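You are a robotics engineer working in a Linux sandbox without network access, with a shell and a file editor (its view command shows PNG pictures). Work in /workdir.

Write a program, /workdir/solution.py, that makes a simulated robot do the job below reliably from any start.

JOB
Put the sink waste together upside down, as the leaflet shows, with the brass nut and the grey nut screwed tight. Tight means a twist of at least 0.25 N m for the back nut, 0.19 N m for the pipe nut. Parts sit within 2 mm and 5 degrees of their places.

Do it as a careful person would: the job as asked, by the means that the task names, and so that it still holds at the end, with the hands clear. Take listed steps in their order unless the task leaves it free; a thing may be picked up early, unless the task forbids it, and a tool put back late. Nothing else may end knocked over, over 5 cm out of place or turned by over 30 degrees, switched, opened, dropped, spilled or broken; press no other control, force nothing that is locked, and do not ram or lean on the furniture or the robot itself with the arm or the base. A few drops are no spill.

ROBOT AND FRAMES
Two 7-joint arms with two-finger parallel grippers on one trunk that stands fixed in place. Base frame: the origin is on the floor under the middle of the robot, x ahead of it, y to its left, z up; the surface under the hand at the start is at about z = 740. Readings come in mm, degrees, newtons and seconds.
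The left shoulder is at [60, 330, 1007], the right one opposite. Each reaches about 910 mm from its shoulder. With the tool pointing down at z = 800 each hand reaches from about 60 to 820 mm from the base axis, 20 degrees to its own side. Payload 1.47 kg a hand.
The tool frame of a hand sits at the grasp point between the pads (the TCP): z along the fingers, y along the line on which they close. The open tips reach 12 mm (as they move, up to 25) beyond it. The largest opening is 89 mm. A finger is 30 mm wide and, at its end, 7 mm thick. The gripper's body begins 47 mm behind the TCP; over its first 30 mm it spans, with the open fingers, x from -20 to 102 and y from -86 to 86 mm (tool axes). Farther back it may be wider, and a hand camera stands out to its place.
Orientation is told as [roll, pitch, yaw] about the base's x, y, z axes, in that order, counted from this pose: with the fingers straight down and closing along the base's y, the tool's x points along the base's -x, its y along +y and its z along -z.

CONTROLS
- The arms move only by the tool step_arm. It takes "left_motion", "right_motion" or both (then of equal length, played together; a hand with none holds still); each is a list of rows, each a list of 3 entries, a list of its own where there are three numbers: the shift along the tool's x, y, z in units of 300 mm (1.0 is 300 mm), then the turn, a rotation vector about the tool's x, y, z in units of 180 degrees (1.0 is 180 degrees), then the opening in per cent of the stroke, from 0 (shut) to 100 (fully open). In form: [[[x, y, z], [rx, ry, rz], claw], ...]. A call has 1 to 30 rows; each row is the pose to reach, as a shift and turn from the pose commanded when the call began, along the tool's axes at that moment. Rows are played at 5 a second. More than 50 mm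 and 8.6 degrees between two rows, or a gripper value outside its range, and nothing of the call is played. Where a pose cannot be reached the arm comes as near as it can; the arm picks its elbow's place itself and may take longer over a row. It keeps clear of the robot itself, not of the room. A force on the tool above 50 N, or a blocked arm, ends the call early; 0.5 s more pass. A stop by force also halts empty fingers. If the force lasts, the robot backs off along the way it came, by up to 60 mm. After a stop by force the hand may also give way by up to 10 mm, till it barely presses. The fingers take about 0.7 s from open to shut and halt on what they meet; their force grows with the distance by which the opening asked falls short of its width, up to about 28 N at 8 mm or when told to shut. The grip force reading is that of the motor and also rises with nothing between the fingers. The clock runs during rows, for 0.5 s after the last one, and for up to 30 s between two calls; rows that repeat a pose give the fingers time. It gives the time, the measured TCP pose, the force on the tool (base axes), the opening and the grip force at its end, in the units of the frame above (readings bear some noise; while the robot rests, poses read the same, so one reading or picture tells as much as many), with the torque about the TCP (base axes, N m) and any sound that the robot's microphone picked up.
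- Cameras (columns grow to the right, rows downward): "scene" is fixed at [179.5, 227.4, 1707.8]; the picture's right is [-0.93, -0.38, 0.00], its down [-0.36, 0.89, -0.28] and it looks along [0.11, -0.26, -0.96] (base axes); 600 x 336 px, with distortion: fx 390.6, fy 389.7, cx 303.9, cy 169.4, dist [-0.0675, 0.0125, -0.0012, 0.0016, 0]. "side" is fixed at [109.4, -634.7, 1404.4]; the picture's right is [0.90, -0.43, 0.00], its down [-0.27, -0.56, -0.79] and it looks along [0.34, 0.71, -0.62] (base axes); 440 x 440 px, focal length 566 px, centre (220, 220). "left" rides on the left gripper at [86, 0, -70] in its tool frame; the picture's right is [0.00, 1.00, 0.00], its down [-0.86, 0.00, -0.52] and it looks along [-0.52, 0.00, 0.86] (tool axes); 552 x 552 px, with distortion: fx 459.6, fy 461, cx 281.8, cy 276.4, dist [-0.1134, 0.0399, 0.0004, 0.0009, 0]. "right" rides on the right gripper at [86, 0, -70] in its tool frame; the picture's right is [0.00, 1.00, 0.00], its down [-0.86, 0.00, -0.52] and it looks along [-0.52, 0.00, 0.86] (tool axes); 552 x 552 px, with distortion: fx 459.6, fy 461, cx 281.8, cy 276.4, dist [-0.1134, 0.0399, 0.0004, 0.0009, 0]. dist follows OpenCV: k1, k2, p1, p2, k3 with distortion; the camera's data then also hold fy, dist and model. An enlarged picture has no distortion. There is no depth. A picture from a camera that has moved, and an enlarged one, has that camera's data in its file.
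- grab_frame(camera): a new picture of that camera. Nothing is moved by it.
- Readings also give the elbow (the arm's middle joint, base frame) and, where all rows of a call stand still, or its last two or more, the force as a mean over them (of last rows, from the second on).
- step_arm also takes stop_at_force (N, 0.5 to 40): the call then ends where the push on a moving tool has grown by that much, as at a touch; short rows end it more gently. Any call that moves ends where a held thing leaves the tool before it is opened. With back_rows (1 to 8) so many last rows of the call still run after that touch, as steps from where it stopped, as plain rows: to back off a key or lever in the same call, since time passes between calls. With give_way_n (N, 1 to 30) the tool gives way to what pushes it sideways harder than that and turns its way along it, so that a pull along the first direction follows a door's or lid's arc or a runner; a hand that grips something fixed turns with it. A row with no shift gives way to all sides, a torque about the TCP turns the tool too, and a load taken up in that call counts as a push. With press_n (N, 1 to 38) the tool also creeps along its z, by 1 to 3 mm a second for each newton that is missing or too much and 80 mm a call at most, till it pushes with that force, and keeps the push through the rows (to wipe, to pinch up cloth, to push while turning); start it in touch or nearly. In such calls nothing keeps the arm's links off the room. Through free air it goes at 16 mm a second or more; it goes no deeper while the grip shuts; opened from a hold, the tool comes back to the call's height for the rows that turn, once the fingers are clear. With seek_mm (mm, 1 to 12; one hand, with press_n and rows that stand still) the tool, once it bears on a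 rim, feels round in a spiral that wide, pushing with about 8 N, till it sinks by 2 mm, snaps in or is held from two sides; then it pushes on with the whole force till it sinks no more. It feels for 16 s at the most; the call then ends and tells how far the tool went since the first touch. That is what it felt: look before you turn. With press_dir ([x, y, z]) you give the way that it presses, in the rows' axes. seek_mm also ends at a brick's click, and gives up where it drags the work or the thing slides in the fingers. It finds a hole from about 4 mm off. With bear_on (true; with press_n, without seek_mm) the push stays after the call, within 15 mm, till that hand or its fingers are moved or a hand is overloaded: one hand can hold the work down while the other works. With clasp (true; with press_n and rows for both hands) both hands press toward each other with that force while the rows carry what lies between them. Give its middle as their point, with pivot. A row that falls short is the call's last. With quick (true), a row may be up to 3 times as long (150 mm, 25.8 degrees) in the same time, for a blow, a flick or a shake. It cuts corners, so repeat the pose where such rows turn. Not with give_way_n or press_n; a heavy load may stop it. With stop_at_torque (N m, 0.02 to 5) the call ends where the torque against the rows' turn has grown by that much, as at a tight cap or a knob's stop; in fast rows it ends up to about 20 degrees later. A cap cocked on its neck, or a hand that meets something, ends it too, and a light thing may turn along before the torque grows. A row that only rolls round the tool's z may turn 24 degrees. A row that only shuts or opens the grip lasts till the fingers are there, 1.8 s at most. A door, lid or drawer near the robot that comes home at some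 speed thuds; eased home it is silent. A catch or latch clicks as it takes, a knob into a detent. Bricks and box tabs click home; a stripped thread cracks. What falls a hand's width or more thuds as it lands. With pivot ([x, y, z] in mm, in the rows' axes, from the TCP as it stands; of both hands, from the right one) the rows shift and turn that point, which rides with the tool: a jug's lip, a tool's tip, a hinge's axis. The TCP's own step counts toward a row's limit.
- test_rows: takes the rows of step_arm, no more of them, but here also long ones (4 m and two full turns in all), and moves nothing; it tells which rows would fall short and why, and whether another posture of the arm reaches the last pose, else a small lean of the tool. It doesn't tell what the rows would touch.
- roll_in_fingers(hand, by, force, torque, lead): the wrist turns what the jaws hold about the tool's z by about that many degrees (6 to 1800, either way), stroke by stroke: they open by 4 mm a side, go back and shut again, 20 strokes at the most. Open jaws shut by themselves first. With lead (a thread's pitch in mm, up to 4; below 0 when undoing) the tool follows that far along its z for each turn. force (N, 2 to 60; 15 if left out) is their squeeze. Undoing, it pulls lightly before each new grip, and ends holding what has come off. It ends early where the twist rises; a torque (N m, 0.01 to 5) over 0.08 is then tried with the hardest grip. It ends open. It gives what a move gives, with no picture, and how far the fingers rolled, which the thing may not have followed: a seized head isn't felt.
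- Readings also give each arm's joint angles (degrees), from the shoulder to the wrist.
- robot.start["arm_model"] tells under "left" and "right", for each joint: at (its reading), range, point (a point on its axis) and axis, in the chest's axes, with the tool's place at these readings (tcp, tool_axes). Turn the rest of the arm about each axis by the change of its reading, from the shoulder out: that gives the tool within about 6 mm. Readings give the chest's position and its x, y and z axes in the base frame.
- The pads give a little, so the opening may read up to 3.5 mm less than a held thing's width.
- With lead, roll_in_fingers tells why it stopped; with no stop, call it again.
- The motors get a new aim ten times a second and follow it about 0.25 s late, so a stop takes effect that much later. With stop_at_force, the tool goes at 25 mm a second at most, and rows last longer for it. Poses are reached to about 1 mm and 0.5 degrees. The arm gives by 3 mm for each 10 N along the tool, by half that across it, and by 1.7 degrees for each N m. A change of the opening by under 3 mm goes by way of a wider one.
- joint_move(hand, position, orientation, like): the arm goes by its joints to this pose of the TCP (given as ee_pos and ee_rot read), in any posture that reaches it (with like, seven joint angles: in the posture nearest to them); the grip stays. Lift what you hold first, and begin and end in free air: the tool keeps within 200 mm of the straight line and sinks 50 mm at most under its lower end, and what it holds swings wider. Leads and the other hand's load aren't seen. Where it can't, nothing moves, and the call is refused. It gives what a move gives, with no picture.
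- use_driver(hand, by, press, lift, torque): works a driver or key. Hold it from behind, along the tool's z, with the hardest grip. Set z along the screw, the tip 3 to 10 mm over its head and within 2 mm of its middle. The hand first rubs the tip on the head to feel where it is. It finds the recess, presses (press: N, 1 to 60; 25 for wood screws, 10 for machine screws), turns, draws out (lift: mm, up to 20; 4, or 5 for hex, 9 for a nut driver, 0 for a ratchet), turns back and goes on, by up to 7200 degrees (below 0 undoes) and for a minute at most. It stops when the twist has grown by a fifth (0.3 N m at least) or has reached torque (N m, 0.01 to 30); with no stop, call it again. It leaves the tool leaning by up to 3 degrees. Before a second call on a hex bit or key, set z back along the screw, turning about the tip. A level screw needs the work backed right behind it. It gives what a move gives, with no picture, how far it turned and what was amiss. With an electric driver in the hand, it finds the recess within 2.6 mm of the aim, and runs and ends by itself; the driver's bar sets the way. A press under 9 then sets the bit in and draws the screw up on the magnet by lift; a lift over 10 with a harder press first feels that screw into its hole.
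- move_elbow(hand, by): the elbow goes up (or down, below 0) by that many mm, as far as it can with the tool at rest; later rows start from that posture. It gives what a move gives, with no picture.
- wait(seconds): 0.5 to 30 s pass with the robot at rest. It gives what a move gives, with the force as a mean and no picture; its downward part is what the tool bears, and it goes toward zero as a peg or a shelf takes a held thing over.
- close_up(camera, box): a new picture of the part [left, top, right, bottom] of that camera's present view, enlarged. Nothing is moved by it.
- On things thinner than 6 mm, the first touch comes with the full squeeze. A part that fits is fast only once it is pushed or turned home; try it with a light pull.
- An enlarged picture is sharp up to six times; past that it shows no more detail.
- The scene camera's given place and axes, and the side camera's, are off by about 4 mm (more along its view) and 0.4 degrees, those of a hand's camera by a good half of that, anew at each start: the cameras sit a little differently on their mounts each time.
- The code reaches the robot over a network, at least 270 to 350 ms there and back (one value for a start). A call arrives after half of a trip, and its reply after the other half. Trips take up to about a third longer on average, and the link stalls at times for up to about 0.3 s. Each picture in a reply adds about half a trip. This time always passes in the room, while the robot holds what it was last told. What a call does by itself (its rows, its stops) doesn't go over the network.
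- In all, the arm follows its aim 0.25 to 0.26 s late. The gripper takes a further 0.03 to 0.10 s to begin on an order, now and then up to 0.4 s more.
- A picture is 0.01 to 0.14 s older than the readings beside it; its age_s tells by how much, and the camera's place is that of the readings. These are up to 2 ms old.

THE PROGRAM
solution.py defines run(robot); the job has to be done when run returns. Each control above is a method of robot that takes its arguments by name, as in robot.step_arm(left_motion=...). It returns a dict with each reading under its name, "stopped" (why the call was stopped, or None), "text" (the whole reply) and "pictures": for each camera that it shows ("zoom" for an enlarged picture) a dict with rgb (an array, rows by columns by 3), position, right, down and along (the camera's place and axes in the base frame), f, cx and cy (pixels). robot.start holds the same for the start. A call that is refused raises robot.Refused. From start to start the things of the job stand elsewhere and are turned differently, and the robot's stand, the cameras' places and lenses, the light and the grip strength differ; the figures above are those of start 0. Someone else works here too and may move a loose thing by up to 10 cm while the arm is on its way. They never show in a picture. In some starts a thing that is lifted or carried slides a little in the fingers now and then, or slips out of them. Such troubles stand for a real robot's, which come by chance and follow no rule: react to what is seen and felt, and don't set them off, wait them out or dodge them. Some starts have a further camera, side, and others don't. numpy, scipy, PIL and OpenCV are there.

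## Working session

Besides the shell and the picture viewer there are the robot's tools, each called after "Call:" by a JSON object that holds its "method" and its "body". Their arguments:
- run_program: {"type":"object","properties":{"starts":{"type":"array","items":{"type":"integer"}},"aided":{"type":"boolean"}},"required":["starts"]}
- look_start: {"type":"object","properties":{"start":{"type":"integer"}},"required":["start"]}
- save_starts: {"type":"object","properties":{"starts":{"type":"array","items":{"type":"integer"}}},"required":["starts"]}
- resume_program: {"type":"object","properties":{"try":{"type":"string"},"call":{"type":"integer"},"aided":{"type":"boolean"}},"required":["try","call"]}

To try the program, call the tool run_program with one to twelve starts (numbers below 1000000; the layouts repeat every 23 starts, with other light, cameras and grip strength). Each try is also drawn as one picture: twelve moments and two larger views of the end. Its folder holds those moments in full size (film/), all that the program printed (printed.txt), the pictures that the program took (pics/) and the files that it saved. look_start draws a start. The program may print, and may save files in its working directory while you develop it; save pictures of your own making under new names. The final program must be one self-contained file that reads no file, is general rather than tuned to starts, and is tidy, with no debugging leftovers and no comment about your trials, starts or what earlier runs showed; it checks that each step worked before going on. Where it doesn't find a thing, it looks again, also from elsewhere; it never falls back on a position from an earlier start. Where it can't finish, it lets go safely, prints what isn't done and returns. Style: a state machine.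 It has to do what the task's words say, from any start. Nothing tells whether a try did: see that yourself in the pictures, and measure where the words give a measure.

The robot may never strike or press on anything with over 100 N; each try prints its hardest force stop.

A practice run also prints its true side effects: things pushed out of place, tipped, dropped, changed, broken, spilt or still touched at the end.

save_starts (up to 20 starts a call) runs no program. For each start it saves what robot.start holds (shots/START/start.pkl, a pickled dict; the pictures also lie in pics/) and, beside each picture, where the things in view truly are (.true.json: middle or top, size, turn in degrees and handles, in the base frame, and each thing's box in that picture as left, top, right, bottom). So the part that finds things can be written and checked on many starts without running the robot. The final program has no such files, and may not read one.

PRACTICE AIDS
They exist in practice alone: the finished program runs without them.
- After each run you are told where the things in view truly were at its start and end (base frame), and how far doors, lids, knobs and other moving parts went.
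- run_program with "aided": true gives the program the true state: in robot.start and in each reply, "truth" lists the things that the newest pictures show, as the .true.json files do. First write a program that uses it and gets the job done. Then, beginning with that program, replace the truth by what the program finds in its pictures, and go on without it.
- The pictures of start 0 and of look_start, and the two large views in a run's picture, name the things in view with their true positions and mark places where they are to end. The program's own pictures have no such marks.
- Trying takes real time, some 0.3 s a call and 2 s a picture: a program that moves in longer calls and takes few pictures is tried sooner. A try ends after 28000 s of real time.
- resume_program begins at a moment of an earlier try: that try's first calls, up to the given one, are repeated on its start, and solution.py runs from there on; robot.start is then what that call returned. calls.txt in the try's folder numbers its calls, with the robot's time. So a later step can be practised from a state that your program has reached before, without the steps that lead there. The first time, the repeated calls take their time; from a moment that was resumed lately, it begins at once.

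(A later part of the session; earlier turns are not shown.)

```bash
cd /workdir; grep -vE "^      " runs/025_start2/printed.txt | cut -c1-170 | head -330
```

```text
STATE clear_view None t0.0 cpu1
STATE find_waste None t14.8 cpu1
    SEE v2 sink waste 0.48 [433.2 177.3 754. ] tilt 0.0 err [ 53.2 187.3 -17. ] tilt 0
    SEE v3 sink waste 0.82 [379.9  -8.8 770.6] tilt 0.0 err [-0.1  1.2 -0.4] tilt 0
STATE calibrate None t21.4 cpu4
    SEE v4 sink waste 0.78 [381.3 -10.5 769.6] tilt 0.0 err [ 1.3 -0.5 -1.4] tilt 0
    SEE v5 sink waste 0.73 [380.  -11.  769.8] tilt 0.0 err [-0.  -1.  -1.2] tilt 0
    SEE v6 sink waste 0.74 [379.7 -10.1 769.5] tilt 0.0 err [-0.3 -0.1 -1.5] tilt 0
    SEE v7 sink waste 0.71 [378.7 -10.  770. ] tilt 0.0 err [-1.3 -0.  -1. ] tilt 0
    SEE v8 sink waste 0.75 [379.1  -9.  769.9] tilt 0.0 err [-0.9  1.  -1.1] tilt 0
    SEE v9 sink waste 0.76 [380.2  -8.5 769.4] tilt 0.0 err [ 0.2  1.5 -1.6] tilt 0
    MOUNT 6 [ 1.5 -0.1 -1. ] [-1.8 -1.3 -0.7] [380.2  -9.8 770.9] miss 0.05
STATE calibrate None t67.1 cpu8
    SEE v10 sink waste 0.78 [381.   -9.1 772.5] tilt 0.0 err [1.  0.9 1.5] tilt 0
    SEE v11 sink waste 0.78 [380.3  -9.4 772.3] tilt 0.0 err [0.3 0.6 1.3] tilt 0
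    SEE v12 sink waste 0.76 [380.   -8.2 772. ] tilt 0.0 err [-0.   1.8  1. ] tilt 0
    SEE v13 sink waste 0.74 [380.4  -9.3 772.6] tilt 0.0 err [0.4 0.7 1.6] tilt 0
    SEE v14 sink waste 0.78 [380.3  -9.3 772.5] tilt 0.0 err [0.3 0.7 1.5] tilt 0
    SEE v15 sink waste 0.76 [380.  -10.2 772.2] tilt 0.0 err [-0.  -0.2  1.2] tilt 0
    MOUNT 6 [0.5 0.2 1.7] [ 1.3 -0.4 -2.6] [380.3  -9.3 770.8] miss 0.05
STATE find_leaflet None t111.5 cpu12
STATE survey None t131.4 cpu13
    SEE v19 fibre washer 0.81 [334.8 175.2 758.2] tilt 1.9 err [-0.2  0.2  0.2] tilt 0
    SEE v20 back nut 0.76 [424.8  87.2 755.9] tilt 1.8 err [-0.2  0.2  0.9] tilt 0
    SEE v21 rubber washer 0.82 [430.  175.2 758. ] tilt 0.3 err [-0.   0.2 -0. ] tilt 0
    SEE v22 trap nut 0.30 [267.   28.8 769.8] tilt 10.3 err [-92.  176.8  11.8] tilt 0
    SEE v23 pipe nut 0.84 [272.7  31.5 760.3] tilt 15.1 err [-0.3  0.5  1.3] tilt 15
    SEE v25 tail pipe 0.36 [511.5  11.8 794.6] tilt 23.5 err [-17.5  20.8  36.6] tilt 93
    SEE v26 tail pipe 0.19 [513.  255.6 759.6] tilt 98.2 err [-16.  264.6   1.6] tilt 93
    SEE v27 tail pipe 0.65 [529.4  -7.9 758.8] tilt 90.6 err [0.4 1.1 0.8] tilt 93
    SEE v29 collar seal 0.84 [271.2 -94.9 753.1] tilt 21.0 err [0.2 0.1 1.1] tilt 21
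    SEE v31 cone seal 0.90 [ 237.5 -210.5  746.2] tilt 0.6 err [-0.5 -0.5 -0.8] tilt 0
    SEE v32 trap nut 0.74 [ 358.7 -146.7  760.2] tilt 0.1 err [-0.3  1.3  2.2] tilt 0
STATE approach rubber washer t198.6 cpu52
    SEE v35 rubber washer 0.79 [430.1 174.8 758.1] tilt 0.1 err [ 0.1 -0.2  0.1] tilt 0
STATE grasp rubber washer t215.0 cpu54
STATE align rubber washer t221.7 cpu54
    SEE v36 rubber washer 0.80 [389.8   2.  816.4] tilt 0.1 err [-0.2  0.  -0.6] tilt 0
    SEE v36 sink waste 0.72 [380.   -9.7 770.7] tilt 0.0 err [ 0.   0.3 -0.3] tilt 0
STATE insert rubber washer t228.0 cpu54
STATE check rubber washer t241.1 cpu54
    SEE v37 rubber washer 0.77 [380.4  -8.8 753. ] tilt 0.1 err [ 0.4  0.2 -0. ] tilt 0
STATE approach fibre washer t246.7 cpu55
    SEE v38 fibre washer 0.80 [335.  175.2 757.9] tilt 0.1 err [ 0.   0.2 -0.1] tilt 0
STATE grasp fibre washer t257.2 cpu57
STATE align fibre washer t263.5 cpu57
    SEE v39 fibre washer 0.81 [379.7   5.5 815.5] tilt 0.3 err [ 0.7 -0.5 -0.5] tilt 0
    SEE v39 sink waste 0.70 [380.3  -9.7 770.9] tilt 0.0 err [ 0.3 -0.7 -0.1] tilt 0
STATE insert fibre washer t268.0 cpu58
STATE check fibre washer t281.5 cpu58
    SEE v40 fibre washer 0.80 [381.8  -9.4 758. ] tilt 0.2 err [-0.2 -0.4 -0. ] tilt 0
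STATE approach back nut t286.9 cpu59
    SEE v41 back nut 0.69 [425.1  87.2 755.3] tilt 0.4 err [0.1 0.2 0.3] tilt 0
STATE grasp back nut t297.2 cpu61
STATE align back nut t304.6 cpu61
    SEE v42 back nut 0.72 [380.7   5.5 821.5] tilt 0.2 err [-0.3  0.5  0.5] tilt 0
    SEE v42 sink waste 0.71 [380.3  -9.3 770.6] tilt 0.0 err [ 0.3 -0.3 -0.4] tilt 0
STATE insert back nut t310.3 cpu62
STATE check back nut t320.9 cpu62
    SEE v43 back nut 0.68 [381.   -9.4 776.7] tilt 0.5 err [-0.  -0.4 -0.3] tilt 0
STATE reach_nut back nut t326.3 cpu63
    SEE v44 back nut 0.74 [381.2  -8.8 776.5] tilt 0.9 err [ 0.2  0.2 -0.5] tilt 0
STATE screw back nut t352.4 cpu64
STATE tighten back nut t593.6 cpu65
    TWIST -0.008 [ 0.  -0.1 -0. ]
    TWIST 0.072 [-4.2  3.4 31.1]
    TWIST 0.045 [-3.4  0.9 29.9]
    TWIST 0.071 [-3.1 -0.  29.4]
    TWIST 0.020 [-2.  -1.8 27.1]
    TWIST 0.090 [-3.1 -1.7 28.6]
    TWIST 0.092 [-2.2 -2.1 28.2]
    TWIST 0.078 [-2.6 -2.4 28.8]
    TWIST 0.141 [-2.3 -4.  28. ]
    TWIST 0.143 [-3.7 -3.6 28.4]
    TWIST 0.080 [-3.5 -4.  26.8]
    TWIST 0.152 [-4.7 -4.  27.4]
    TWIST 0.170 [-4.5 -2.4 29. ]
Setback: the back nut took a twist of only 0.18 N m
STATE recover back nut t744.0 cpu66
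STATE reach_nut back nut t744.0 cpu66
    SEE v45 back nut 0.82 [381.3  -7.  768.3] tilt 0.4 err [1.3 1.  1.3] tilt 0
STATE screw back nut t753.7 cpu67
STATE tighten back nut t769.4 cpu67
    TWIST -0.003 [ 0.   0.  -0.1]
    TWIST 0.160 [-2.2  0.7 29.7]
    TWIST 0.137 [-1.7 -0.9 29.1]
    TWIST 0.144 [-3.3 -1.9 29.2]
    TWIST 0.161 [-3.2 -2.1 29.1]
    TWIST 0.173 [-2.9 -2.3 28.8]
    TWIST 0.157 [-4.3 -2.1 29.3]
    TWIST 0.164 [-4.3 -3.9 28.7]
    TWIST 0.147 [-4.4 -2.1 29.3]
    TWIST 0.233 [-5.3 -1.4 31.6]
    TWIST 0.211 [-3.2 -2.  28.9]
    TWIST 0.163 [-5.3  0.3 32.1]
    TWIST 0.187 [-3.7 -2.  29.1]
Setback: the back nut took a twist of only 0.24 N m
STATE recover back nut t922.2 cpu67
STATE reach_nut back nut t922.2 cpu67
    SEE v46 back nut 0.72 [382.9  -6.2 767.9] tilt 0.8 err [0.9 0.8 0.9] tilt 0
STATE screw back nut t931.5 cpu68
STATE tighten back nut t947.0 cpu68
    TWIST -0.003 [0.1 0.1 0.2]
    TWIST 0.086 [-2.4  1.1 29.7]
    TWIST 0.083 [-2.1 -0.3 27.5]
    TWIST 0.295 [-3.6 -0.4 29.5]
    TWIST 0.215 [-3.4 -1.1 27.1]
    TWIST 0.135 [-3.6 -1.  29.3]
    TWIST 0.185 [-4.  -1.7 28.6]
    TWIST 0.199 [-3.4 -1.1 27.5]
    TWIST 0.092 [-4.  -0.3 29.5]
    TWIST 0.120 [-3.2 -1.1 27.3]
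    TWIST 0.049 [-2.5 -2.  26. ]
    TWIST 0.110 [-2.2 -1.  26.5]
    TWIST 0.058 [-0.1 -1.3 25.9]
STATE check_nut back nut t1100.3 cpu69
    SEE v47 back nut 0.80 [383.5  -4.  767.9] tilt 1.9 err [ 0.5 -0.   0.9] tilt 0
STATE approach collar seal t1106.1 cpu69
    SEE v48 collar seal 0.85 [273.  -94.  751.3] tilt 16.2 err [-0.   0.   0.3] tilt 16
STATE grasp collar seal t1118.9 cpu70
STATE align collar seal t1126.0 cpu70
    SEE v49 collar seal 0.86 [370.   -6.3 822. ] tilt 3.1 err [ 0.  -0.3 -0. ] tilt 3
    SEE v49 sink waste 0.74 [383.6  -4.2 770.9] tilt 0.0 err [ 0.6 -0.2 -0.1] tilt 0
STATE insert collar seal t1131.7 cpu71
Setback: the collar seal stuck 4 mm above its place
STATE recover collar seal t1138.1 cpu71
STATE align collar seal t1138.1 cpu71
STATE set_down collar seal t1138.1 cpu71
STATE approach collar seal t1150.8 cpu72
    SEE v50 collar seal 0.79 [348.8 100.4 755. ] tilt 0.1 err [-0.2 -0.6  0. ] tilt 0
STATE grasp collar seal t1174.5 cpu74
STATE align collar seal t1181.2 cpu74
    SEE v51 collar seal 0.78 [382.8  -3.9 821. ] tilt 0.3 err [-0.2  0.1 -0. ] tilt 0
    SEE v51 sink waste 0.72 [383.7  -5.1 770.4] tilt 0.0 err [-0.3 -0.1 -0.6] tilt 0
STATE insert collar seal t1185.3 cpu74
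Setback: the collar seal stuck 6 mm above its place
STATE recover collar seal t1191.4 cpu75
STATE align collar seal t1191.4 cpu75
    SEE v52 collar seal 0.79 [376.1 -18.3 841.4] tilt 1.0 err [ 0.1 -0.3  0.4] tilt 1
    SEE v52 sink waste 0.69 [384.8  -4.6 770.9] tilt 0.0 err [-0.2 -0.6 -0.1] tilt 0
STATE insert collar seal t1194.7 cpu75
Setback: the collar seal stuck 6 mm above its place
STATE recover collar seal t1203.1 cpu75
STATE align collar seal t1203.1 cpu75
    SEE v53 collar seal 0.81 [370.5 -11.9 841.6] tilt 0.8 err [-0.5  0.1 -0.4] tilt 1
    SEE v53 sink waste 0.69 [384.6  -4.3 770.8] tilt 0.0 err [-0.4 -0.3 -0.2] tilt 0
STATE insert collar seal t1207.0 cpu76
Setback: the collar seal stuck 6 mm above its place
STATE recover collar seal t1215.4 cpu76
STATE set_down collar seal t1215.4 cpu76
STATE approach collar seal t1228.5 cpu77
    SEE v54 collar seal 0.81 [412.6 102.3 755.1] tilt 0.0 err [-0.4  0.3  0.1] tilt 0
STATE grasp collar seal t1240.5 cpu78
STATE align collar seal t1247.1 cpu79
    SEE v55 collar seal 0.75 [372.7   5.2 822.9] tilt 1.4 err [-0.3  0.2 -0.1] tilt 1
    SEE v55 sink waste 0.72 [385.   -3.9 770.5] tilt 0.0 err [-0.   0.1 -0.5] tilt 0
STATE insert collar seal t1251.3 cpu79
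STATE check collar seal t1260.0 cpu79
    SEE v56 collar seal 0.78 [383.4  -3.8 794.3] tilt 0.2 err [0.4 0.2 0.3] tilt 0
STATE approach tail pipe t1268.9 cpu80
    SEE v57 tail pipe 0.75 [532.6   1.4 758.7] tilt 92.2 err [-0.4  0.4  0.7] tilt 93
STATE approach tail pipe t1282.3 cpu81
    SEE v58 tail pipe 0.75 [532.6   1.4 758.6] tilt 92.1 err [-0.4  0.4  0.6] tilt 93
STATE grasp tail pipe t1287.2 cpu82
STATE align tail pipe t1295.2 cpu82
    SEE v59 tail pipe 0.63 [387.8  -4.8 869. ] tilt 1.5 err [ 0.8 -0.8  0. ] tilt 1
    SEE v59 collar seal 0.80 [383.6  -4.4 794.5] tilt 0.3 err [ 0.6 -0.4  0.5] tilt 0
STATE insert tail pipe t1308.2 cpu83
Setback: the tail pipe stuck 7 mm above its place
STATE recover tail pipe t1314.5 cpu83
STATE align tail pipe t1314.5 cpu83
    SEE v60 tail pipe 0.67 [383.1  -3.9 869.8] tilt 0.2 err [ 1.1 -0.9  0.8] tilt 2
    SEE v60 collar seal 0.72 [383.9  -4.3 794.7] tilt 0.0 err [ 0.9 -0.3  0.7] tilt 0
STATE insert tail pipe t1317.7 cpu85
Setback: the tail pipe stuck 5 mm above its place
STATE recover tail pipe t1324.3 cpu85
STATE align tail pipe t1324.3 cpu85
    SEE v61 tail pipe 0.67 [384.2  -3.8 868.8] tilt 0.2 err [ 1.2 -0.8 -0.2] tilt 2
    SEE v61 collar seal 0.70 [384.   -4.4 795.1] tilt 1.8 err [ 1.  -1.4  1.1] tilt 0
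STATE insert tail pipe t1327.7 cpu86
STATE check tail pipe t1337.2 cpu86
    SEE v62 tail pipe 0.73 [382.4  -3.9 843.1] tilt 0.3 err [0.4 0.1 0.1] tilt 0
STATE approach pipe nut t1346.2 cpu86
    SEE v63 pipe nut 0.82 [273.4  32.3 758.6] tilt 11.7 err [0.4 0.3 0.6] tilt 12
STATE grasp pipe nut t1360.7 cpu89
STATE align pipe nut t1368.1 cpu89
    SEE v64 pipe nut 0.80 [369.8   4.7 943.3] tilt 0.2 err [-0.2 -0.3  0.3] tilt 0
    SEE v64 tail pipe 0.75 [382.3  -3.8 843.2] tilt 0.2 err [0.3 0.2 0.2] tilt 0
STATE insert pipe nut t1373.7 cpu90
STATE check pipe nut t1393.7 cpu90
    SEE v65 pipe nut 0.81 [384.2  -4.4 806. ] tilt 0.2 err [ 0.2 -0.4  1. ] tilt 0
STATE reach_nut pipe nut t1399.3 cpu91
    SEE v66 pipe nut 0.80 [383.5  -3.9 805.8] tilt 1.3 err [-0.5  0.1  0.8] tilt 0
STATE screw pipe nut t1424.6 cpu92
STATE reach_nut pipe nut t1631.0 cpu93
    SEE v67 pipe nut 0.62 [387.7  -3.4 793.8] tilt 31.7 err [ 2.7 -1.4 -7.2] tilt 0
STATE screw pipe nut t1640.7 cpu95
STATE reach_nut pipe nut t1844.5 cpu96
    SEE v68 pipe nut 0.66 [387.7  -3.6 791.4] tilt 21.1 err [-0.3 -0.6 -4.6] tilt 0
STATE screw pipe nut t1854.2 cpu97
STATE tighten pipe nut t1868.7 cpu97
    TWIST 0.010 [ 0. -0.  0.]
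    TWIST 0.129 [-0.   0.6 15.1]
    TWIST 0.153 [-0.3 -0.7 14.8]
    TWIST 0.144 [-0.5 -0.6 14.2]
    TWIST 0.149 [ 0.2 -2.1 14.6]
    TWIST 0.145 [-0.8 -1.2 14.4]
    TWIST 0.170 [-0.2 -1.4 15.4]
    TWIST 0.176 [-1.2 -0.9 15.7]
    TWIST 0.147 [ 0.1 -1.8 13. ]
    TWIST 0.155 [ 0.1 -1.9 13.2]
    TWIST 0.169 [-1.1 -1.4 13.9]
    TWIST 0.184 [-0.2 -1.4 15.4]
    TWIST 0.164 [-1.4 -1.4 16.5]
Setback: the pipe nut took a twist of only 0.17 N m
STATE recover pipe nut t2018.9 cpu98
STATE reach_nut pipe nut t2018.9 cpu98
    SEE v69 pipe nut 0.43 [385.5  -8.2 800.1] tilt 25.2 err [-1.5 -2.2  4.1] tilt 0
STATE screw pipe nut t2028.2 cpu99
STATE tighten pipe nut t2045.1 cpu99
    TWIST 0.005 [-0.2  0.3  0.1]
    TWIST 0.160 [-0.6  0.8 15.2]
    TWIST 0.164 [-1.   0.5 15.8]
    TWIST 0.161 [-0.6  0.6 14.2]
    TWIST 0.155 [-0.6 -0.3 13.9]
    TWIST 0.186 [ 0.5 -0.2 13.5]
    TWIST 0.158 [-0.3  0.8 12.7]
    TWIST 0.148 [-0.5  1.  12.3]
    TWIST 0.120 [-0.8  1.2 13.1]
    TWIST 0.155 [-0.6  1.  13.4]
    TWIST 0.135 [-0.1  0.5 11.5]
    TWIST 0.132 [ 0.3 -0.  11.6]
    TWIST 0.141 [ 0.2  0.8 11.2]
Setback: the pipe nut took a twist of only 0.18 N m
STATE recover pipe nut t2195.1 cpu100
STATE reach_nut pipe nut t2195.1 cpu100
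    SEE v70 pipe nut 0.86 [386.3  -9.3 806.2] tilt 6.3 err [ 0.3 -2.3 10.2] tilt 0
STATE screw pipe nut t2214.6 cpu100
STATE tighten pipe nut t2229.6 cpu100
    TWIST 0.012 [-0.2 -0.2  0.2]
    TWIST 0.074 [-1.6 -0.8 11.2]
    TWIST 0.124 [-1.  -1.4  9.8]
    TWIST 0.164 [-1.2 -1.  12.4]
    TWIST 0.148 [-1.4  0.  10.2]
    TWIST 0.165 [-1.5  0.1 13.2]
    TWIST 0.174 [-0.4 -0.1 12.6]
    TWIST 0.154 [-0.6  0.5 12.1]
    TWIST 0.137 [-1.8  0.9 12.9]
    TWIST 0.145 [ 0.  -0.9 11.9]
    TWIST 0.121 [ 0.1 -0.5 11.6]
    TWIST 0.126 [-1.  -0.9 12.4]
    TWIST 0.190 [-1.1  0.5 12.2]
Setback: the pipe nut took a twist of only 0.18 N m
STATE recover pipe nut t2381.4 cpu101
STATE reach_nut pipe nut t2381.4 cpu101
    SEE v71 pipe nut 0.51 [389.3  -5.5 809.6] tilt 10.3 err [-0.7  0.5 13.6] tilt 0
STATE screw pipe nut t2408.9 cpu103
STATE tighten pipe nut t2425.9 cpu103
    TWIST 0.001 [0.  0.  0.2]
    TWIST 0.107 [ 0.2 -1.9 13.6]
    TWIST 0.155 [ 0.3  0.6 13. ]
    TWIST 0.131 [-0.2  0.9 10.7]
    TWIST 0.127 [-0.2 -0.5 11.5]
    TWIST 0.141 [ 0.4  0.8 12.8]
    TWIST 0.130 [ 0.8  0.  10.7]
    TWIST 0.158 [-0.2  1.1 13.5]
    TWIST 0.158 [ 1.   1.4 12.2]
    TWIST 0.160 [ 0.8 -0.1 13. ]
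    TWIST 0.184 [ 0.1 -0.  13.5]
    TWIST 0.153 [-0.8 -0.1 11.7]
    TWIST 0.143 [ 0.5  0.3 10.9]
Setback: the pipe nut took a twist of only 0.18 N m
STATE recover pipe nut t2577.7 cpu104
STATE reach_nut pipe nut t2577.7 cpu104
    SEE v72 pipe nut 0.46 [388.3  -7.7 794.9] tilt 31.6 err [-0.7 -3.7 -1.1] tilt 0
STATE screw pipe nut t2605.1 cpu106
STATE tighten pipe nut t2620.4 cpu106
    TWIST 0.014 [ 0.2 -0.1  0.1]
    TWIST 0.200 [-1.5 -0.4 17.6]
    TWIST 0.204 [-1.8 -0.1 17.8]
    TWIST 0.136 [ 0.5 -0.9 15.1]
    TWIST 0.192 [ 0.6 -0.6 14.8]
    TWIST 0.148 [-1.  -0.4 15. ]
    TWIST 0.161 [-0.9 -0.9 15.4]
    TWIST 0.225 [-0.6  0.6 15.8]
    TWIST 0.174 [-1.   0.5 13.5]
    TWIST 0.145 [ 0.6 -1.1 13. ]
    TWIST 0.208 [-1.7  1.6 16. ]
    TWIST 0.194 [ 0.1 -0.1 15. ]
    TWIST 0.174 [-0.2 -0.2 13.3]
Setback: the pipe nut took a twist of only 0.21 N m
STATE recover pipe nut t2771.9 cpu106
STATE reach_nut pipe nut t2771.9 cpu106
    SEE v73 pipe nut 0.65 [395.   -5.5 806.3] tilt 14.1 err [ 3.  -1.5 10.3] tilt 0
STATE screw pipe nut t2781.8 cpu108
STATE tighten pipe nut t2826.7 cpu108
    TWIST 0.002 [-0.  -0.1  0.1]
    TWIST 0.156 [-1.6  0.2 15.7]
    TWIST 0.235 [-0.1  0.3 17.3]
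    TWIST 0.185 [ 0.8 -0.6 14.7]
    TWIST 0.195 [-0.8 -0.1 14.9]
    TWIST 0.182 [ 0.5 -0.4 15.1]
    TWIST 0.215 [-0.9  0.4 17.6]
    TWIST 0.201 [-1.2  0.5 17.3]
    TWIST 0.224 [ 0.6  0.1 15. ]
    TWIST 0.161 [-1.   0.6 14.9]
    TWIST 0.196 [ 0.8  0.5 14.3]
    TWIST 0.176 [ 0.  -1.  14.8]
    TWIST 0.182 [-0.5  0.7 15. ]
STATE check_nut pipe nut t2978.4 cpu108
    SEE v74 pipe nut 0.70 [396.6  -3.2 797.7] tilt 0.4 err [0.6 1.8 1.7] tilt 0
STATE approach trap nut t2985.2 cpu109
    SEE v75 trap nut 0.38 [ 366.3 -149.4  755.2] tilt 11.7 err [-2.7 -3.4 -2.8] tilt 0
Setback: the trap nut is not where it was
STATE recover trap nut t2997.7 cpu112
STATE find_part trap nut t2997.7 cpu112
    SEE v77 trap nut 0.82 [ 369.2 -145.7  760.5] tilt 0.1 err [0.2 0.3 2.5] tilt 0
STATE approach trap nut t3007.5 cpu114
    SEE v78 trap nut 0.79 [ 369.3 -146.2  758.3] tilt 0.2 err [ 0.3 -0.2  0.3] tilt 0
STATE grasp trap nut t3025.4 cpu116
STATE align trap nut t3032.4 cpu116
    SEE v79 trap nut 0.73 [367.5  -3.8 921.2] tilt 0.0 err [0.5 0.2 0.2] tilt 0
    SEE v79 tail pipe 0.83 [396.8  -4.3 843.4] tilt 0.2 err [0.8 0.7 0.4] tilt 0
STATE insert trap nut t3037.6 cpu117
STATE check trap nut t3054.1 cpu117
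    SEE v80 trap nut 0.86 [395.9  -4.3 820.5] tilt 0.2 err [ 0.9 -0.3  1.5] tilt 0
STATE approach cone seal t3061.9 cpu118
    SEE v81 cone seal 0.92 [ 237.8 -209.9  747.1] tilt 0.4 err [-0.2  0.1  0.1] tilt 0
STATE approach cone seal t3077.3 cpu119
    SEE v82 cone seal 0.91 [ 237.8 -209.8  746.9] tilt 0.4 err [-0.2  0.2 -0.1] tilt 0
```

```bash
cd /workdir; ls runs/025_start2 | head -20; ls runs/025_start2/film; cat dev/explib.py | head -120; ls -la dev/e*.py; tail -5 runs/025_start2/printed.txt
```

```text
calls.txt
film
film.png
pics
printed.txt
solution.py
v001.pkl
v002.fit
v002.pkl
v003.fit
v003.pkl
v004.fit
v004.pkl
v005.fit
v005.pkl
v006.fit
v006.pkl
v007.fit
v007.pkl
v008.fit
00_0s.png
01_74s.png
02_161s.png
03_257s.png
04_515s.png
05_790s.png
06_1081s.png
07_1482s.png
08_2025s.png
09_2366s.png
10_2763s.png
11_3124s.png
import numpy as np, cv2, pickle
from scipy.spatial.transform import Rotation as Rot
from PIL import Image
R0=np.diag([-1.,1.,-1.])
def rpy2R(r): return Rot.from_euler('xyz',r,degrees=True).as_matrix()@R0
def R2rpy(R): return Rot.from_matrix(R@R0).as_euler('xyz',degrees=True)
class Arm:
    def __init__(s,rb,hand,world):
        s.rb=rb;s.h=hand;s.w=world;s.claw=100;s.sync()
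    def sync(s): s.cp=s.p;s.cR=s.R
    @property
    def p(s): return np.array(s.w['r'][s.h+'_ee_pos'],float)
    @property
    def R(s): return rpy2R(s.w['r'][s.h+'_ee_rot'])
    def go(s,p=None,R=None,claw=None,step=45,astep=8,hold=0,**kw):
        p0,Ra=s.cp,s.cR
        p=p0 if p is None else np.array(p,float); R=Ra if R is None else R
        if claw is not None: s.claw=claw
        d=Ra.T@(p-p0); rv=Rot.from_matrix(Ra.T@R).as_rotvec(degrees=True)
        n=int(max(1,np.ceil(np.linalg.norm(d)/step),np.ceil(np.linalg.norm(rv)/astep)))
        if n+hold>30:
            s.go(p0+(p-p0)/2,Ra@Rot.from_rotvec(rv/2,degrees=True).as_matrix(),claw,step,astep,**kw)
            return s.go(p,R,claw,step,astep,hold,**kw)
        rows=[[list(d*k/n/300),list(rv*k/n/180),s.claw] for k in range(1,n+1)]
        rows+= [rows[-1]]*hold
        r=s.call('step_arm',**{s.h+'_motion':rows},**kw)
        s.cp,s.cR=p,R
        if r['stopped']: s.sync()
        print('     err',(s.p-s.cp).round(1),Rot.from_matrix(s.R@s.cR.T).as_rotvec(degrees=True).round(1))
        return r
    def call(s,name,**kw):
        r=getattr(s.rb,name)(**kw); s.w['r']=r
        h=s.h
        print(name,{k:v for k,v in kw.items() if 'motion' not in k},'t',r['t'],r[h+'_ee_pos'],r[h+'_ee_rot'],'F',r[h+'_contact_force'],'T',r[h+'_wrist_torque'],'gap',r[h+'_finger_gap'],r[h+'_grasp_force'],'stopped',r['stopped'],list(r.get('pictures',{})))
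        return r
def save(pic,name):
    Image.fromarray(pic['rgb']).save(name+'.png')
    pickle.dump(pic,open(name+'.pkl','wb'))
def proj(pic,P):
    P=np.atleast_2d(P)-pic['position']
    x=P@pic['right'];y=P@pic['down'];z=P@pic['along']
    x=x/z;y=y/z
    if 'dist' in pic:
        k1,k2,p1,p2,k3=pic['dist'];r2=x*x+y*y;f=1+k1*r2+k2*r2*r2+k3*r2**3
        x,y=x*f+2*p1*x*y+p2*(r2+2*x*x),y*f+p1*(r2+2*y*y)+2*p2*x*y
    return np.c_[pic['f']*x+pic['cx'],pic.get('fy',pic['f'])*y+pic['cy']]
CAM=np.array([86.,0,-70]); CAL=np.array([-0.518,0,0.855])
def zoom_at(robot,cam,pic,P,half):
    u,v=proj(pic,P)[0]
    z=(np.array(P)-pic['position'])@pic['along']
    h=half*pic['f']/z
    b=[int(max(0,u-h)),int(max(0,v-h)),int(min(551,u+h)),int(min(551,v+h))]
    return robot.close_up(camera=cam,box=b)['pictures']['zoom']
def aim(P,rpy,dist):
    R=rpy2R(rpy)
    return np.array(P)-R@(CAM+CAL*dist),R
def tip(gap): return -30+np.sqrt(55**2-(gap/2-8)**2)
def truth(robot,names=None,cam='scene'):
    r=robot.grab_frame(camera=cam)
    T={t['name']:t for t in r['truth']}
    for n in names or []:
        if n in T: print('   TRUE',n,T[n]['centre'],T[n].get('yaw'),T[n].get('tilt'),T[n].get('foot_top_z'))
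    return T,r['pictures'][cam]
def fine(a,p,R,**kw):
    a.go(p,R,hold=3,**kw)
    return a.go(p,R,hold=2)
-rw-r--r-- 1 agent agent 1125 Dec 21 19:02 dev/e1.py
-rw-r--r-- 1 agent agent 2064 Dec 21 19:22 dev/e2.py
-rw-r--r-- 1 agent agent 2169 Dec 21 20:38 dev/e3.py
-rw-r--r-- 1 agent agent  533 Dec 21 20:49 dev/e4.py
-rw-r--r-- 1 agent agent 1652 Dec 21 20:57 dev/e5.py
-rw-r--r-- 1 agent agent 1202 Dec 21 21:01 dev/e6.py
-rw-r--r-- 1 agent agent 1204 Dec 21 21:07 dev/e7.py
-rw-r--r-- 1 agent agent 2765 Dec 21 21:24 dev/e8.py
-rw-r--r-- 1 agent agent 3103 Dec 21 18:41 dev/explib.py
STATE finish cone seal t3115.6 cpu122
      l step_6 t3118.9 [412.5, -32.3, 1078.9] [0.1, 0.0, 120.1] F [0.1, 1.7, 0.0] T [0.0, -0.03, 0.03] g 88.4 0.0 q [41, 5, 4, 92, 0, 82, -13]  
      l joint0 t3121.7 [300.0, 520.2, 1079.8] [0.2, 0.1, -179.8] F [-0.3, 0.0, -0.3] T [-0.01, -0.03, 0.0] g 88.4 0.1 q [-37, -33, 0, 128, 0, 84, -37]  
      l step_4 t3123.4 [300.0, 520.1, 1079.8] [0.2, 0.0, -179.9] F [-0.23, -0.09, -0.11] T [-0.01, 0.0, 0.04] g 88.4 0.0 q [-37, -33, 0, 128, 0, 84, -37]  
The sink waste is put together, and both nuts are tight.
```

```bash
cd /workdir; awk '/STATE reach_nut back nut t326/{p=1} p{print; n++} n>75{exit}' runs/025_start2/printed.txt | cut -c1-200
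```

```text
STATE reach_nut back nut t326.3 cpu63
      r step_9 t330.9 [382.5, 2.7, 1080.8] [0.2, 0.3, -90.1] F [-0.4, 0.2, -0.3] T [-0.01, 0.05, 0.0] g 88.8 0.0 q [43, -3, 2, 102, 0, 80, -44]  
      r joint0 t333.6 [299.3, -519.7, 1079.9] [0.0, 0.0, -179.8] F [-0.2, 0.2, 0.7] T [-0.01, 0.03, -0.04] g 88.8 0.3 q [-37, -33, 0, 128, 0, 84, -38]  
      r step_4 t335.3 [300.2, -519.7, 1079.9] [0.0, 0.1, -179.8] F [-0.04, -0.06, -0.11] T [0.02, 0.0, -0.04] g 88.8 0.0 q [-37, -33, 0, 128, 0, 84, -38]  
      l step_4 t337.2 [300.2, 520.2, 1080.3] [0.1, 0.1, 180.0] F [0.02, 0.08, -0.07] T [0.01, -0.03, 0.03] g 78.1 0.1 q [-37, -33, -1, 128, 0, 84, -37]  
      l joint0 t341.6 [380.4, -9.6, 1080.0] [0.0, 0.0, -100.2] F [0.2, -0.2, 0.8] T [0.01, -0.01, 0.02] g 78.1 0.1 q [40, -2, 6, 101, 0, 81, 126]  
      l step_11 t344.6 [379.6, -9.1, 863.8] [0.0, -0.1, -100.2] F [0.32, -0.13, -0.21] T [0.0, 0.0, -0.02] g 78.1 0.0 q [39, 7, 7, 126, -1, 46, 127]  
      l step_3 t346.8 [380.5, -8.4, 840.9] [0.0, -0.1, -100.2] F [-0.18, 0.08, -0.22] T [-0.01, -0.02, 0.0] g 78.1 0.1 q [45, 9, 0, 127, 0, 42, 126]  
    SEE v44 back nut 0.74 [381.2  -8.8 776.5] tilt 0.9 err [ 0.2  0.2 -0.5] tilt 0
      l step_3 t349.1 [381.5, -9.3, 840.2] [0.0, -0.1, -99.7] F [-0.46, -0.02, 0.04] T [0.02, 0.0, 0.0] g 78.1 0.0 q [45, 10, 0, 127, 0, 42, 126]  
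      l step_12 t352.4 [381.8, -9.7, 792.2] [0.0, -0.1, -99.7] F [-0.03, 0.16, -0.11] T [-0.02, -0.02, 0.0] g 78.1 0.0 q [45, 16, 0, 128, 0, 35, 127]  
STATE screw back nut t352.4 cpu64
      l step_4 t354.3 [381.8, -9.7, 792.8] [0.1, 0.0, -99.7] F [-0.16, -0.98, 1.59] T [-0.03, 0.04, 0.02] g 62.1 26.4 q [45, 15, 0, 128, 0, 35, 127]  
      l step_5 t356.2 [381.8, -9.7, 792.8] [0.1, 0.0, -99.7] F [-0.69, 1.13, 8.85] T [0.0, 0.08, 0.01] g 62.1 26.7 q [45, 15, 0, 128, 0, 35, 127]  
      l step_4 t357.9 [381.8, -9.7, 792.8] [0.1, 0.0, -99.7] F [-0.72, 0.11, 10.63] T [0.05, 0.13, 0.03] g 62.1 27.4 q [45, 15, 0, 128, 0, 35, 127]  
      l step_4 t359.6 [381.8, -9.7, 792.8] [0.1, 0.0, -99.7] F [-1.53, 0.96, 12.03] T [0.04, 0.13, 0.01] g 62.1 27.1 q [45, 15, 0, 128, 0, 35, 127]  
      l step_4 t361.3 [381.8, -9.7, 792.7] [0.1, -0.1, -99.7] F [-2.37, 1.8, 13.92] T [0.06, 0.16, 0.0] g 62.1 27.1 q [45, 15, 0, 128, 0, 35, 127]  
      l step_28 t367.8 [382.2, -8.9, 791.6] [0.0, 0.0, 60.1] F [-4.27, 2.84, 16.51] T [0.07, 0.16, 0.04] g 62.1 26.8 q [12, 19, 33, 128, -17, 36, -60]  
      l step_5 t369.6 [382.2, -8.6, 791.6] [0.0, 0.1, 60.0] F [-0.31, -2.03, 4.85] T [0.02, 0.07, 0.0] g 62.1 26.6 q [12, 19, 33, 128, -17, 36, -60]  
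      l step_4 t371.3 [382.2, -8.6, 791.6] [0.0, 0.1, 60.0] F [-0.81, -0.32, 3.26] T [-0.02, 0.03, -0.01] g 62.1 26.4 q [12, 19, 33, 128, -17, 36, -60]  
      l step_4 t373.0 [382.2, -8.5, 791.6] [0.0, 0.1, 60.1] F [0.16, -0.8, 0.74] T [0.02, -0.01, 0.03] g 62.1 26.4 q [12, 19, 33, 128, -17, 36, -60]  
      l step_4 t374.9 [382.5, -8.3, 792.6] [0.0, 0.1, 60.1] F [-0.05, -0.32, 0.05] T [0.01, -0.01, 0.0] g 78.2 0.1 q [12, 19, 33, 128, -17, 36, -60]  
      l step_15 t378.7 [381.2, -8.9, 793.3] [0.0, 0.0, 164.1] F [-0.3, -1.4, 0.7] T [-0.02, 0.0, -0.02] g 78.2 0.2 q [29, 16, 16, 128, -8, 35, 36]  
      l step_15 t382.6 [380.2, -8.5, 793.7] [0.0, 0.0, -100.2] F [0.17, 0.43, 0.34] T [0.01, 0.0, 0.0] g 78.2 0.0 q [43, 15, 2, 129, -1, 35, 127]  
      l step_3 t384.1 [381.4, -8.6, 792.6] [0.0, 0.0, -100.2] F [-0.06, 0.26, -0.15] T [0.0, -0.02, -0.03] g 78.2 0.2 q [43, 15, 2, 129, -1, 35, 127]  
      l step_4 t386.2 [381.7, -8.5, 792.9] [0.1, 0.0, -100.2] F [0.08, 0.23, -0.06] T [-0.01, 0.01, -0.01] g 61.6 26.6 q [43, 15, 2, 129, -1, 35, 127]  
      l step_5 t388.1 [382.0, -9.1, 792.6] [0.1, 0.0, -100.1] F [-0.6, 1.78, 7.82] T [0.05, 0.11, 0.01] g 61.6 26.9 q [43, 15, 2, 129, -1, 35, 127]  
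      l step_4 t389.8 [381.9, -9.4, 791.9] [0.2, 0.0, -100.2] F [-2.17, 3.53, 10.92] T [0.06, 0.09, -0.04] g 61.6 26.8 q [43, 16, 2, 129, -1, 35, 127]  
      l step_4 t391.4 [381.9, -9.5, 791.7] [0.2, -0.1, -100.2] F [-2.02, 2.78, 11.32] T [0.05, 0.1, -0.01] g 61.6 27.1 q [43, 16, 2, 129, -1, 34, 127]  
      l step_4 t393.1 [382.0, -9.5, 791.7] [0.2, -0.2, -100.2] F [-2.18, 1.96, 13.03] T [0.06, 0.18, -0.03] g 61.6 27.1 q [43, 16, 2, 129, -1, 34, 127]  
      l step_28 t399.6 [385.4, -11.4, 790.4] [-0.1, 0.1, 60.2] F [2.18, 2.47, 13.29] T [0.18, 0.28, 0.02] g 61.6 26.6 q [11, 20, 35, 127, -19, 36, -59]  
      l step_5 t401.5 [384.9, -11.4, 790.4] [-0.1, 0.1, 60.1] F [2.95, -0.05, 5.19] T [0.06, 0.14, -0.02] g 61.6 26.8 q [11, 20, 35, 127, -19, 36, -59]  
      l step_4 t403.1 [383.4, -10.8, 790.4] [-0.1, 0.2, 60.0] F [1.42, -0.81, 2.45] T [0.02, 0.04, -0.01] g 61.6 27.0 q [10, 20, 35, 127, -19, 36, -59]  
      l step_4 t404.9 [383.4, -10.8, 790.4] [-0.1, 0.2, 60.0] F [1.19, -0.96, 2.76] T [0.06, 0.06, -0.03] g 61.6 27.0 q [10, 20, 35, 127, -19, 36, -59]  
      l step_4 t406.6 [383.3, -10.7, 790.4] [0.0, 0.2, 60.0] F [0.53, -0.71, 0.69] T [-0.03, 0.04, 0.03] g 61.6 26.3 q [10, 20, 35, 127, -19, 36, -59]  
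      l step_4 t408.5 [383.3, -10.7, 790.4] [0.0, 0.1, 60.0] F [-0.07, 0.12, 0.0] T [0.0, -0.01, 0.0] g 77.9 0.0 q [10, 20, 35, 127, -19, 36, -59]  
      l step_15 t412.4 [381.7, -8.0, 790.7] [-0.2, 0.0, 163.7] F [-0.7, -0.3, -0.7] T [0.02, -0.01, 0.02] g 77.9 0.0 q [28, 17, 18, 128, -9, 35, 36]  
      l step_15 t416.2 [381.4, -8.8, 791.3] [0.1, -0.1, -100.1] F [-0.04, 0.04, 0.0] T [0.03, 0.02, -0.01] g 77.9 0.2 q [42, 16, 3, 129, -1, 34, 127]  
      l step_4 t418.2 [381.4, -8.8, 791.7] [0.2, -0.1, -100.1] F [0.81, 0.03, 0.38] T [0.01, -0.01, -0.01] g 61.2 27.2 q [42, 15, 3, 129, -1, 34, 127]  
      l step_5 t420.1 [382.5, -9.8, 791.1] [0.2, -0.3, -100.2] F [-1.87, 1.86, 8.33] T [0.0, 0.12, -0.05] g 60.9 25.9 q [42, 16, 3, 129, -1, 34, 127]  
      l step_4 t421.8 [382.5, -9.9, 791.0] [0.2, -0.3, -100.1] F [-2.27, 3.15, 11.43] T [0.04, 0.09, -0.04] g 60.9 26.7 q [42, 16, 3, 129, -1, 34, 127]  
      l step_4 t423.5 [382.5, -9.9, 791.0] [0.2, -0.3, -100.1] F [-2.89, 3.44, 13.87] T [0.05, 0.15, -0.06] g 60.9 26.6 q [42, 16, 3, 129, -1, 34, 127]  
      l step_4 t425.2 [382.6, -9.9, 791.0] [0.2, -0.3, -100.1] F [-2.36, 2.13, 13.4] T [0.07, 0.2, -0.04] g 60.9 26.2 q [42, 16, 3, 129, -1, 34, 127]  
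      l step_28 t431.7 [381.4, -13.0, 789.2] [0.0, 0.1, 60.0] F [-4.44, -0.27, 12.36] T [0.14, 0.16, 0.02] g 60.9 26.3 q [8, 21, 38, 127, -21, 37, -57]  
      l step_5 t433.6 [381.5, -11.3, 789.3] [0.0, 0.1, 60.1] F [-0.4, -1.38, 3.69] T [0.02, 0.09, -0.01] g 60.9 26.1 q [8, 21, 38, 127, -21, 37, -57]  
      l step_4 t435.3 [381.0, -10.7, 789.1] [0.0, 0.1, 60.1] F [1.36, -1.22, 2.43] T [0.01, 0.03, 0.01] g 60.9 26.0 q [8, 21, 38, 128, -21, 37, -57]  
      l step_4 t436.9 [380.8, -10.5, 789.2] [0.0, 0.1, 60.1] F [0.22, -0.49, 0.89] T [-0.01, -0.02, 0.02] g 60.9 26.6 q [8, 21, 38, 128, -21, 37, -57]  
      l step_4 t439.0 [380.8, -11.6, 789.3] [0.0, 0.1, 60.1] F [0.11, 0.27, -0.06] T [0.0, 0.0, -0.05] g 77.8 0.0 q [8, 21, 38, 128, -21, 37, -57]  
      l step_15 t442.9 [381.9, -9.1, 790.5] [0.2, 0.0, 163.7] F [-0.8, -0.1, 0.4] T [0.01, -0.01, -0.05] g 77.8 0.1 q [25, 17, 20, 128, -10, 35, 37]  
      l step_15 t446.8 [382.0, -8.9, 790.1] [0.1, 0.0, -100.0] F [-0.28, 0.25, 0.17] T [-0.01, 0.01, 0.0] g 77.8 0.1 q [41, 16, 5, 129, -2, 34, 128]  
      l step_4 t448.9 [382.0, -9.0, 790.2] [0.1, 0.0, -100.0] F [0.26, 0.1, 0.16] T [-0.01, -0.03, 0.01] g 61.2 26.7 q [41, 16, 5, 129, -2, 34, 128]  
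      l step_5 t450.7 [382.4, -10.2, 789.6] [0.2, 0.0, -99.9] F [-1.72, 2.4, 7.17] T [0.05, 0.03, 0.0] g 60.6 26.3 q [41, 16, 5, 128, -2, 34, 128]  
      l step_4 t452.4 [382.5, -10.2, 789.6] [0.2, -0.1, -100.1] F [-3.0, 0.91, 9.41] T [0.11, 0.1, 0.03] g 60.6 26.2 q [41, 16, 5, 128, -2, 34, 128]  
      l step_4 t454.1 [382.5, -10.2, 789.6] [0.2, -0.2, -100.0] F [-2.55, 1.73, 12.63] T [0.1, 0.16, 0.02] g 60.6 25.8 q [41, 16, 5, 128, -2, 34, 128]  
      l step_4 t455.8 [382.5, -10.2, 789.6] [0.2, -0.2, -100.0] F [-0.87, 1.46, 12.45] T [0.11, 0.14, -0.03] g 60.6 26.2 q [41, 16, 5, 128, -2, 34, 128]  
      l step_28 t462.2 [384.2, -11.2, 787.8] [0.0, 0.2, 59.9] F [-0.43, 1.72, 13.83] T [0.19, 0.25, 0.04] g 60.6 26.7 q [5, 22, 40, 127, -23, 37, -56]  
      l step_5 t464.2 [384.0, -11.0, 787.9] [-0.1, 0.2, 59.9] F [2.28, -1.6, 4.48] T [0.1, 0.13, 0.0] g 60.6 25.7 q [5, 22, 40, 127, -23, 37, -56]  
      l step_4 t465.8 [383.9, -11.0, 787.8] [0.0, 0.2, 59.9] F [1.07, -0.73, 3.62] T [0.08, 0.09, 0.03] g 60.6 25.8 q [5, 22, 40, 127, -23, 37, -56]  
      l step_4 t467.5 [383.5, -10.6, 787.9] [0.0, 0.2, 59.9] F [1.36, -0.93, 2.49] T [0.01, 0.06, -0.01] g 60.6 25.8 q [5, 22, 40, 127, -23, 37, -56]  
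      l step_4 t469.2 [383.3, -10.3, 787.9] [0.0, 0.2, 59.9] F [0.47, 0.0, 1.07] T [0.03, 0.0, -0.01] g 60.6 26.0 q [5, 22, 40, 127, -23, 37, -56]  
      l step_4 t471.1 [383.2, -10.3, 787.9] [0.0, 0.2, 59.9] F [0.19, 0.11, 0.02] T [-0.01, -0.01, 0.01] g 77.7 0.1 q [5, 22, 40, 127, -23, 37, -56]  
      l step_15 t475.0 [382.0, -8.6, 788.6] [0.0, 0.0, 163.9] F [-1.1, -0.1, -1.1] T [-0.02, 0.02, 0.0] g 77.7 0.1 q [23, 17, 22, 128, -11, 35, 38]  
      l step_15 t478.8 [381.3, -8.9, 788.2] [0.1, 0.1, -100.1] F [0.04, 0.0, 0.27] T [0.01, 0.02, -0.01] g 77.7 0.2 q [39, 16, 6, 129, -3, 34, 129]  
      l step_4 t480.7 [381.7, -8.7, 788.7] [0.2, -0.1, -100.1] F [0.0, 0.01, 0.18] T [-0.01, -0.1, 0.02] g 61.4 26.8 q [39, 16, 6, 129, -3, 34, 129]  
      l step_5 t482.6 [382.1, -9.4, 788.6] [0.2, -0.1, -100.0] F [-2.7, 2.35, 7.71] T [0.03, 0.06, 0.03] g 61.4 27.0 q [39, 16, 6, 129, -3, 34, 128]  
      l step_4 t484.3 [382.2, -9.6, 787.9] [0.2, -0.2, -100.0] F [-2.21, 2.24, 9.71] T [0.02, 0.08, 0.04] g 60.8 26.0 q [39, 16, 6, 129, -3, 34, 128]  
      l step_4 t485.9 [382.3, -9.6, 787.9] [0.1, -0.2, -100.0] F [-3.18, 3.49, 13.27] T [0.1, 0.17, 0.04] g 60.8 26.1 q [39, 16, 6, 129, -3, 34, 128]  
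      l step_4 t487.8 [382.3, -9.7, 787.9] [0.1, -0.2, -100.0] F [-1.22, 1.48, 11.91] T [0.13, 0.22, 0.04] g 60.8 26.7 q [39, 16, 6, 129, -3, 34, 128]  
      l step_28 t494.3 [383.7, -11.5, 786.5] [0.0, 0.1, 60.2] F [-1.43, 3.51, 14.71] T [0.15, 0.18, 0.06] g 60.8 26.2 q [4, 23, 42, 127, -25, 37, -55]  
      l step_5 t496.1 [383.5, -11.4, 786.6] [-0.1, 0.1, 60.1] F [1.53, -1.81, 4.57] T [0.12, 0.12, -0.02] g 60.8 26.5 q [4, 23, 42, 127, -25, 37, -55]  
      l step_4 t497.8 [382.2, -10.7, 786.6] [0.0, 0.1, 60.0] F [1.58, -0.74, 2.17] T [-0.02, 0.03, 0.02] g 60.8 25.9 q [4, 23, 42, 127, -25, 37, -55]  
      l step_4 t499.5 [381.8, -10.4, 786.6] [0.0, 0.1, 60.0] F [0.88, -0.34, 0.62] T [0.0, 0.01, -0.02] g 60.8 26.0 q [3, 22, 42, 127, -25, 37, -55]  
      l step_4 t501.4 [381.9, -10.4, 786.6] [0.0, 0.1, 60.0] F [0.02, 0.03, 0.29] T [0.02, 0.01, -0.02] g 77.4 0.0 q [3, 22, 42, 127, -25, 37, -55]  
      l step_15 t505.2 [380.3, -9.6, 787.6] [0.3, 0.0, 163.8] F [-0.4, 0.5, -0.4] T [0.01, 0.01, -0.03] g 77.4 0.1 q [22, 18, 24, 129, -12, 35, 39]  
      l step_15 t509.1 [381.2, -9.2, 787.0] [-0.1, -0.3, -100.0] F [-0.06, -0.05, 0.0] T [-0.07, -0.01, 0.0] g 77.4 0.0 q [38, 16, 8, 129, -3, 34, 129]  
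      l step_4 t511.0 [381.7, -9.5, 787.6] [-0.2, 0.1, -100.0] F [0.03, 0.13, 0.41] T [0.0, -0.02, 0.0] g 61.1 27.2 q [38, 16, 8, 128, -4, 34, 129]  
```

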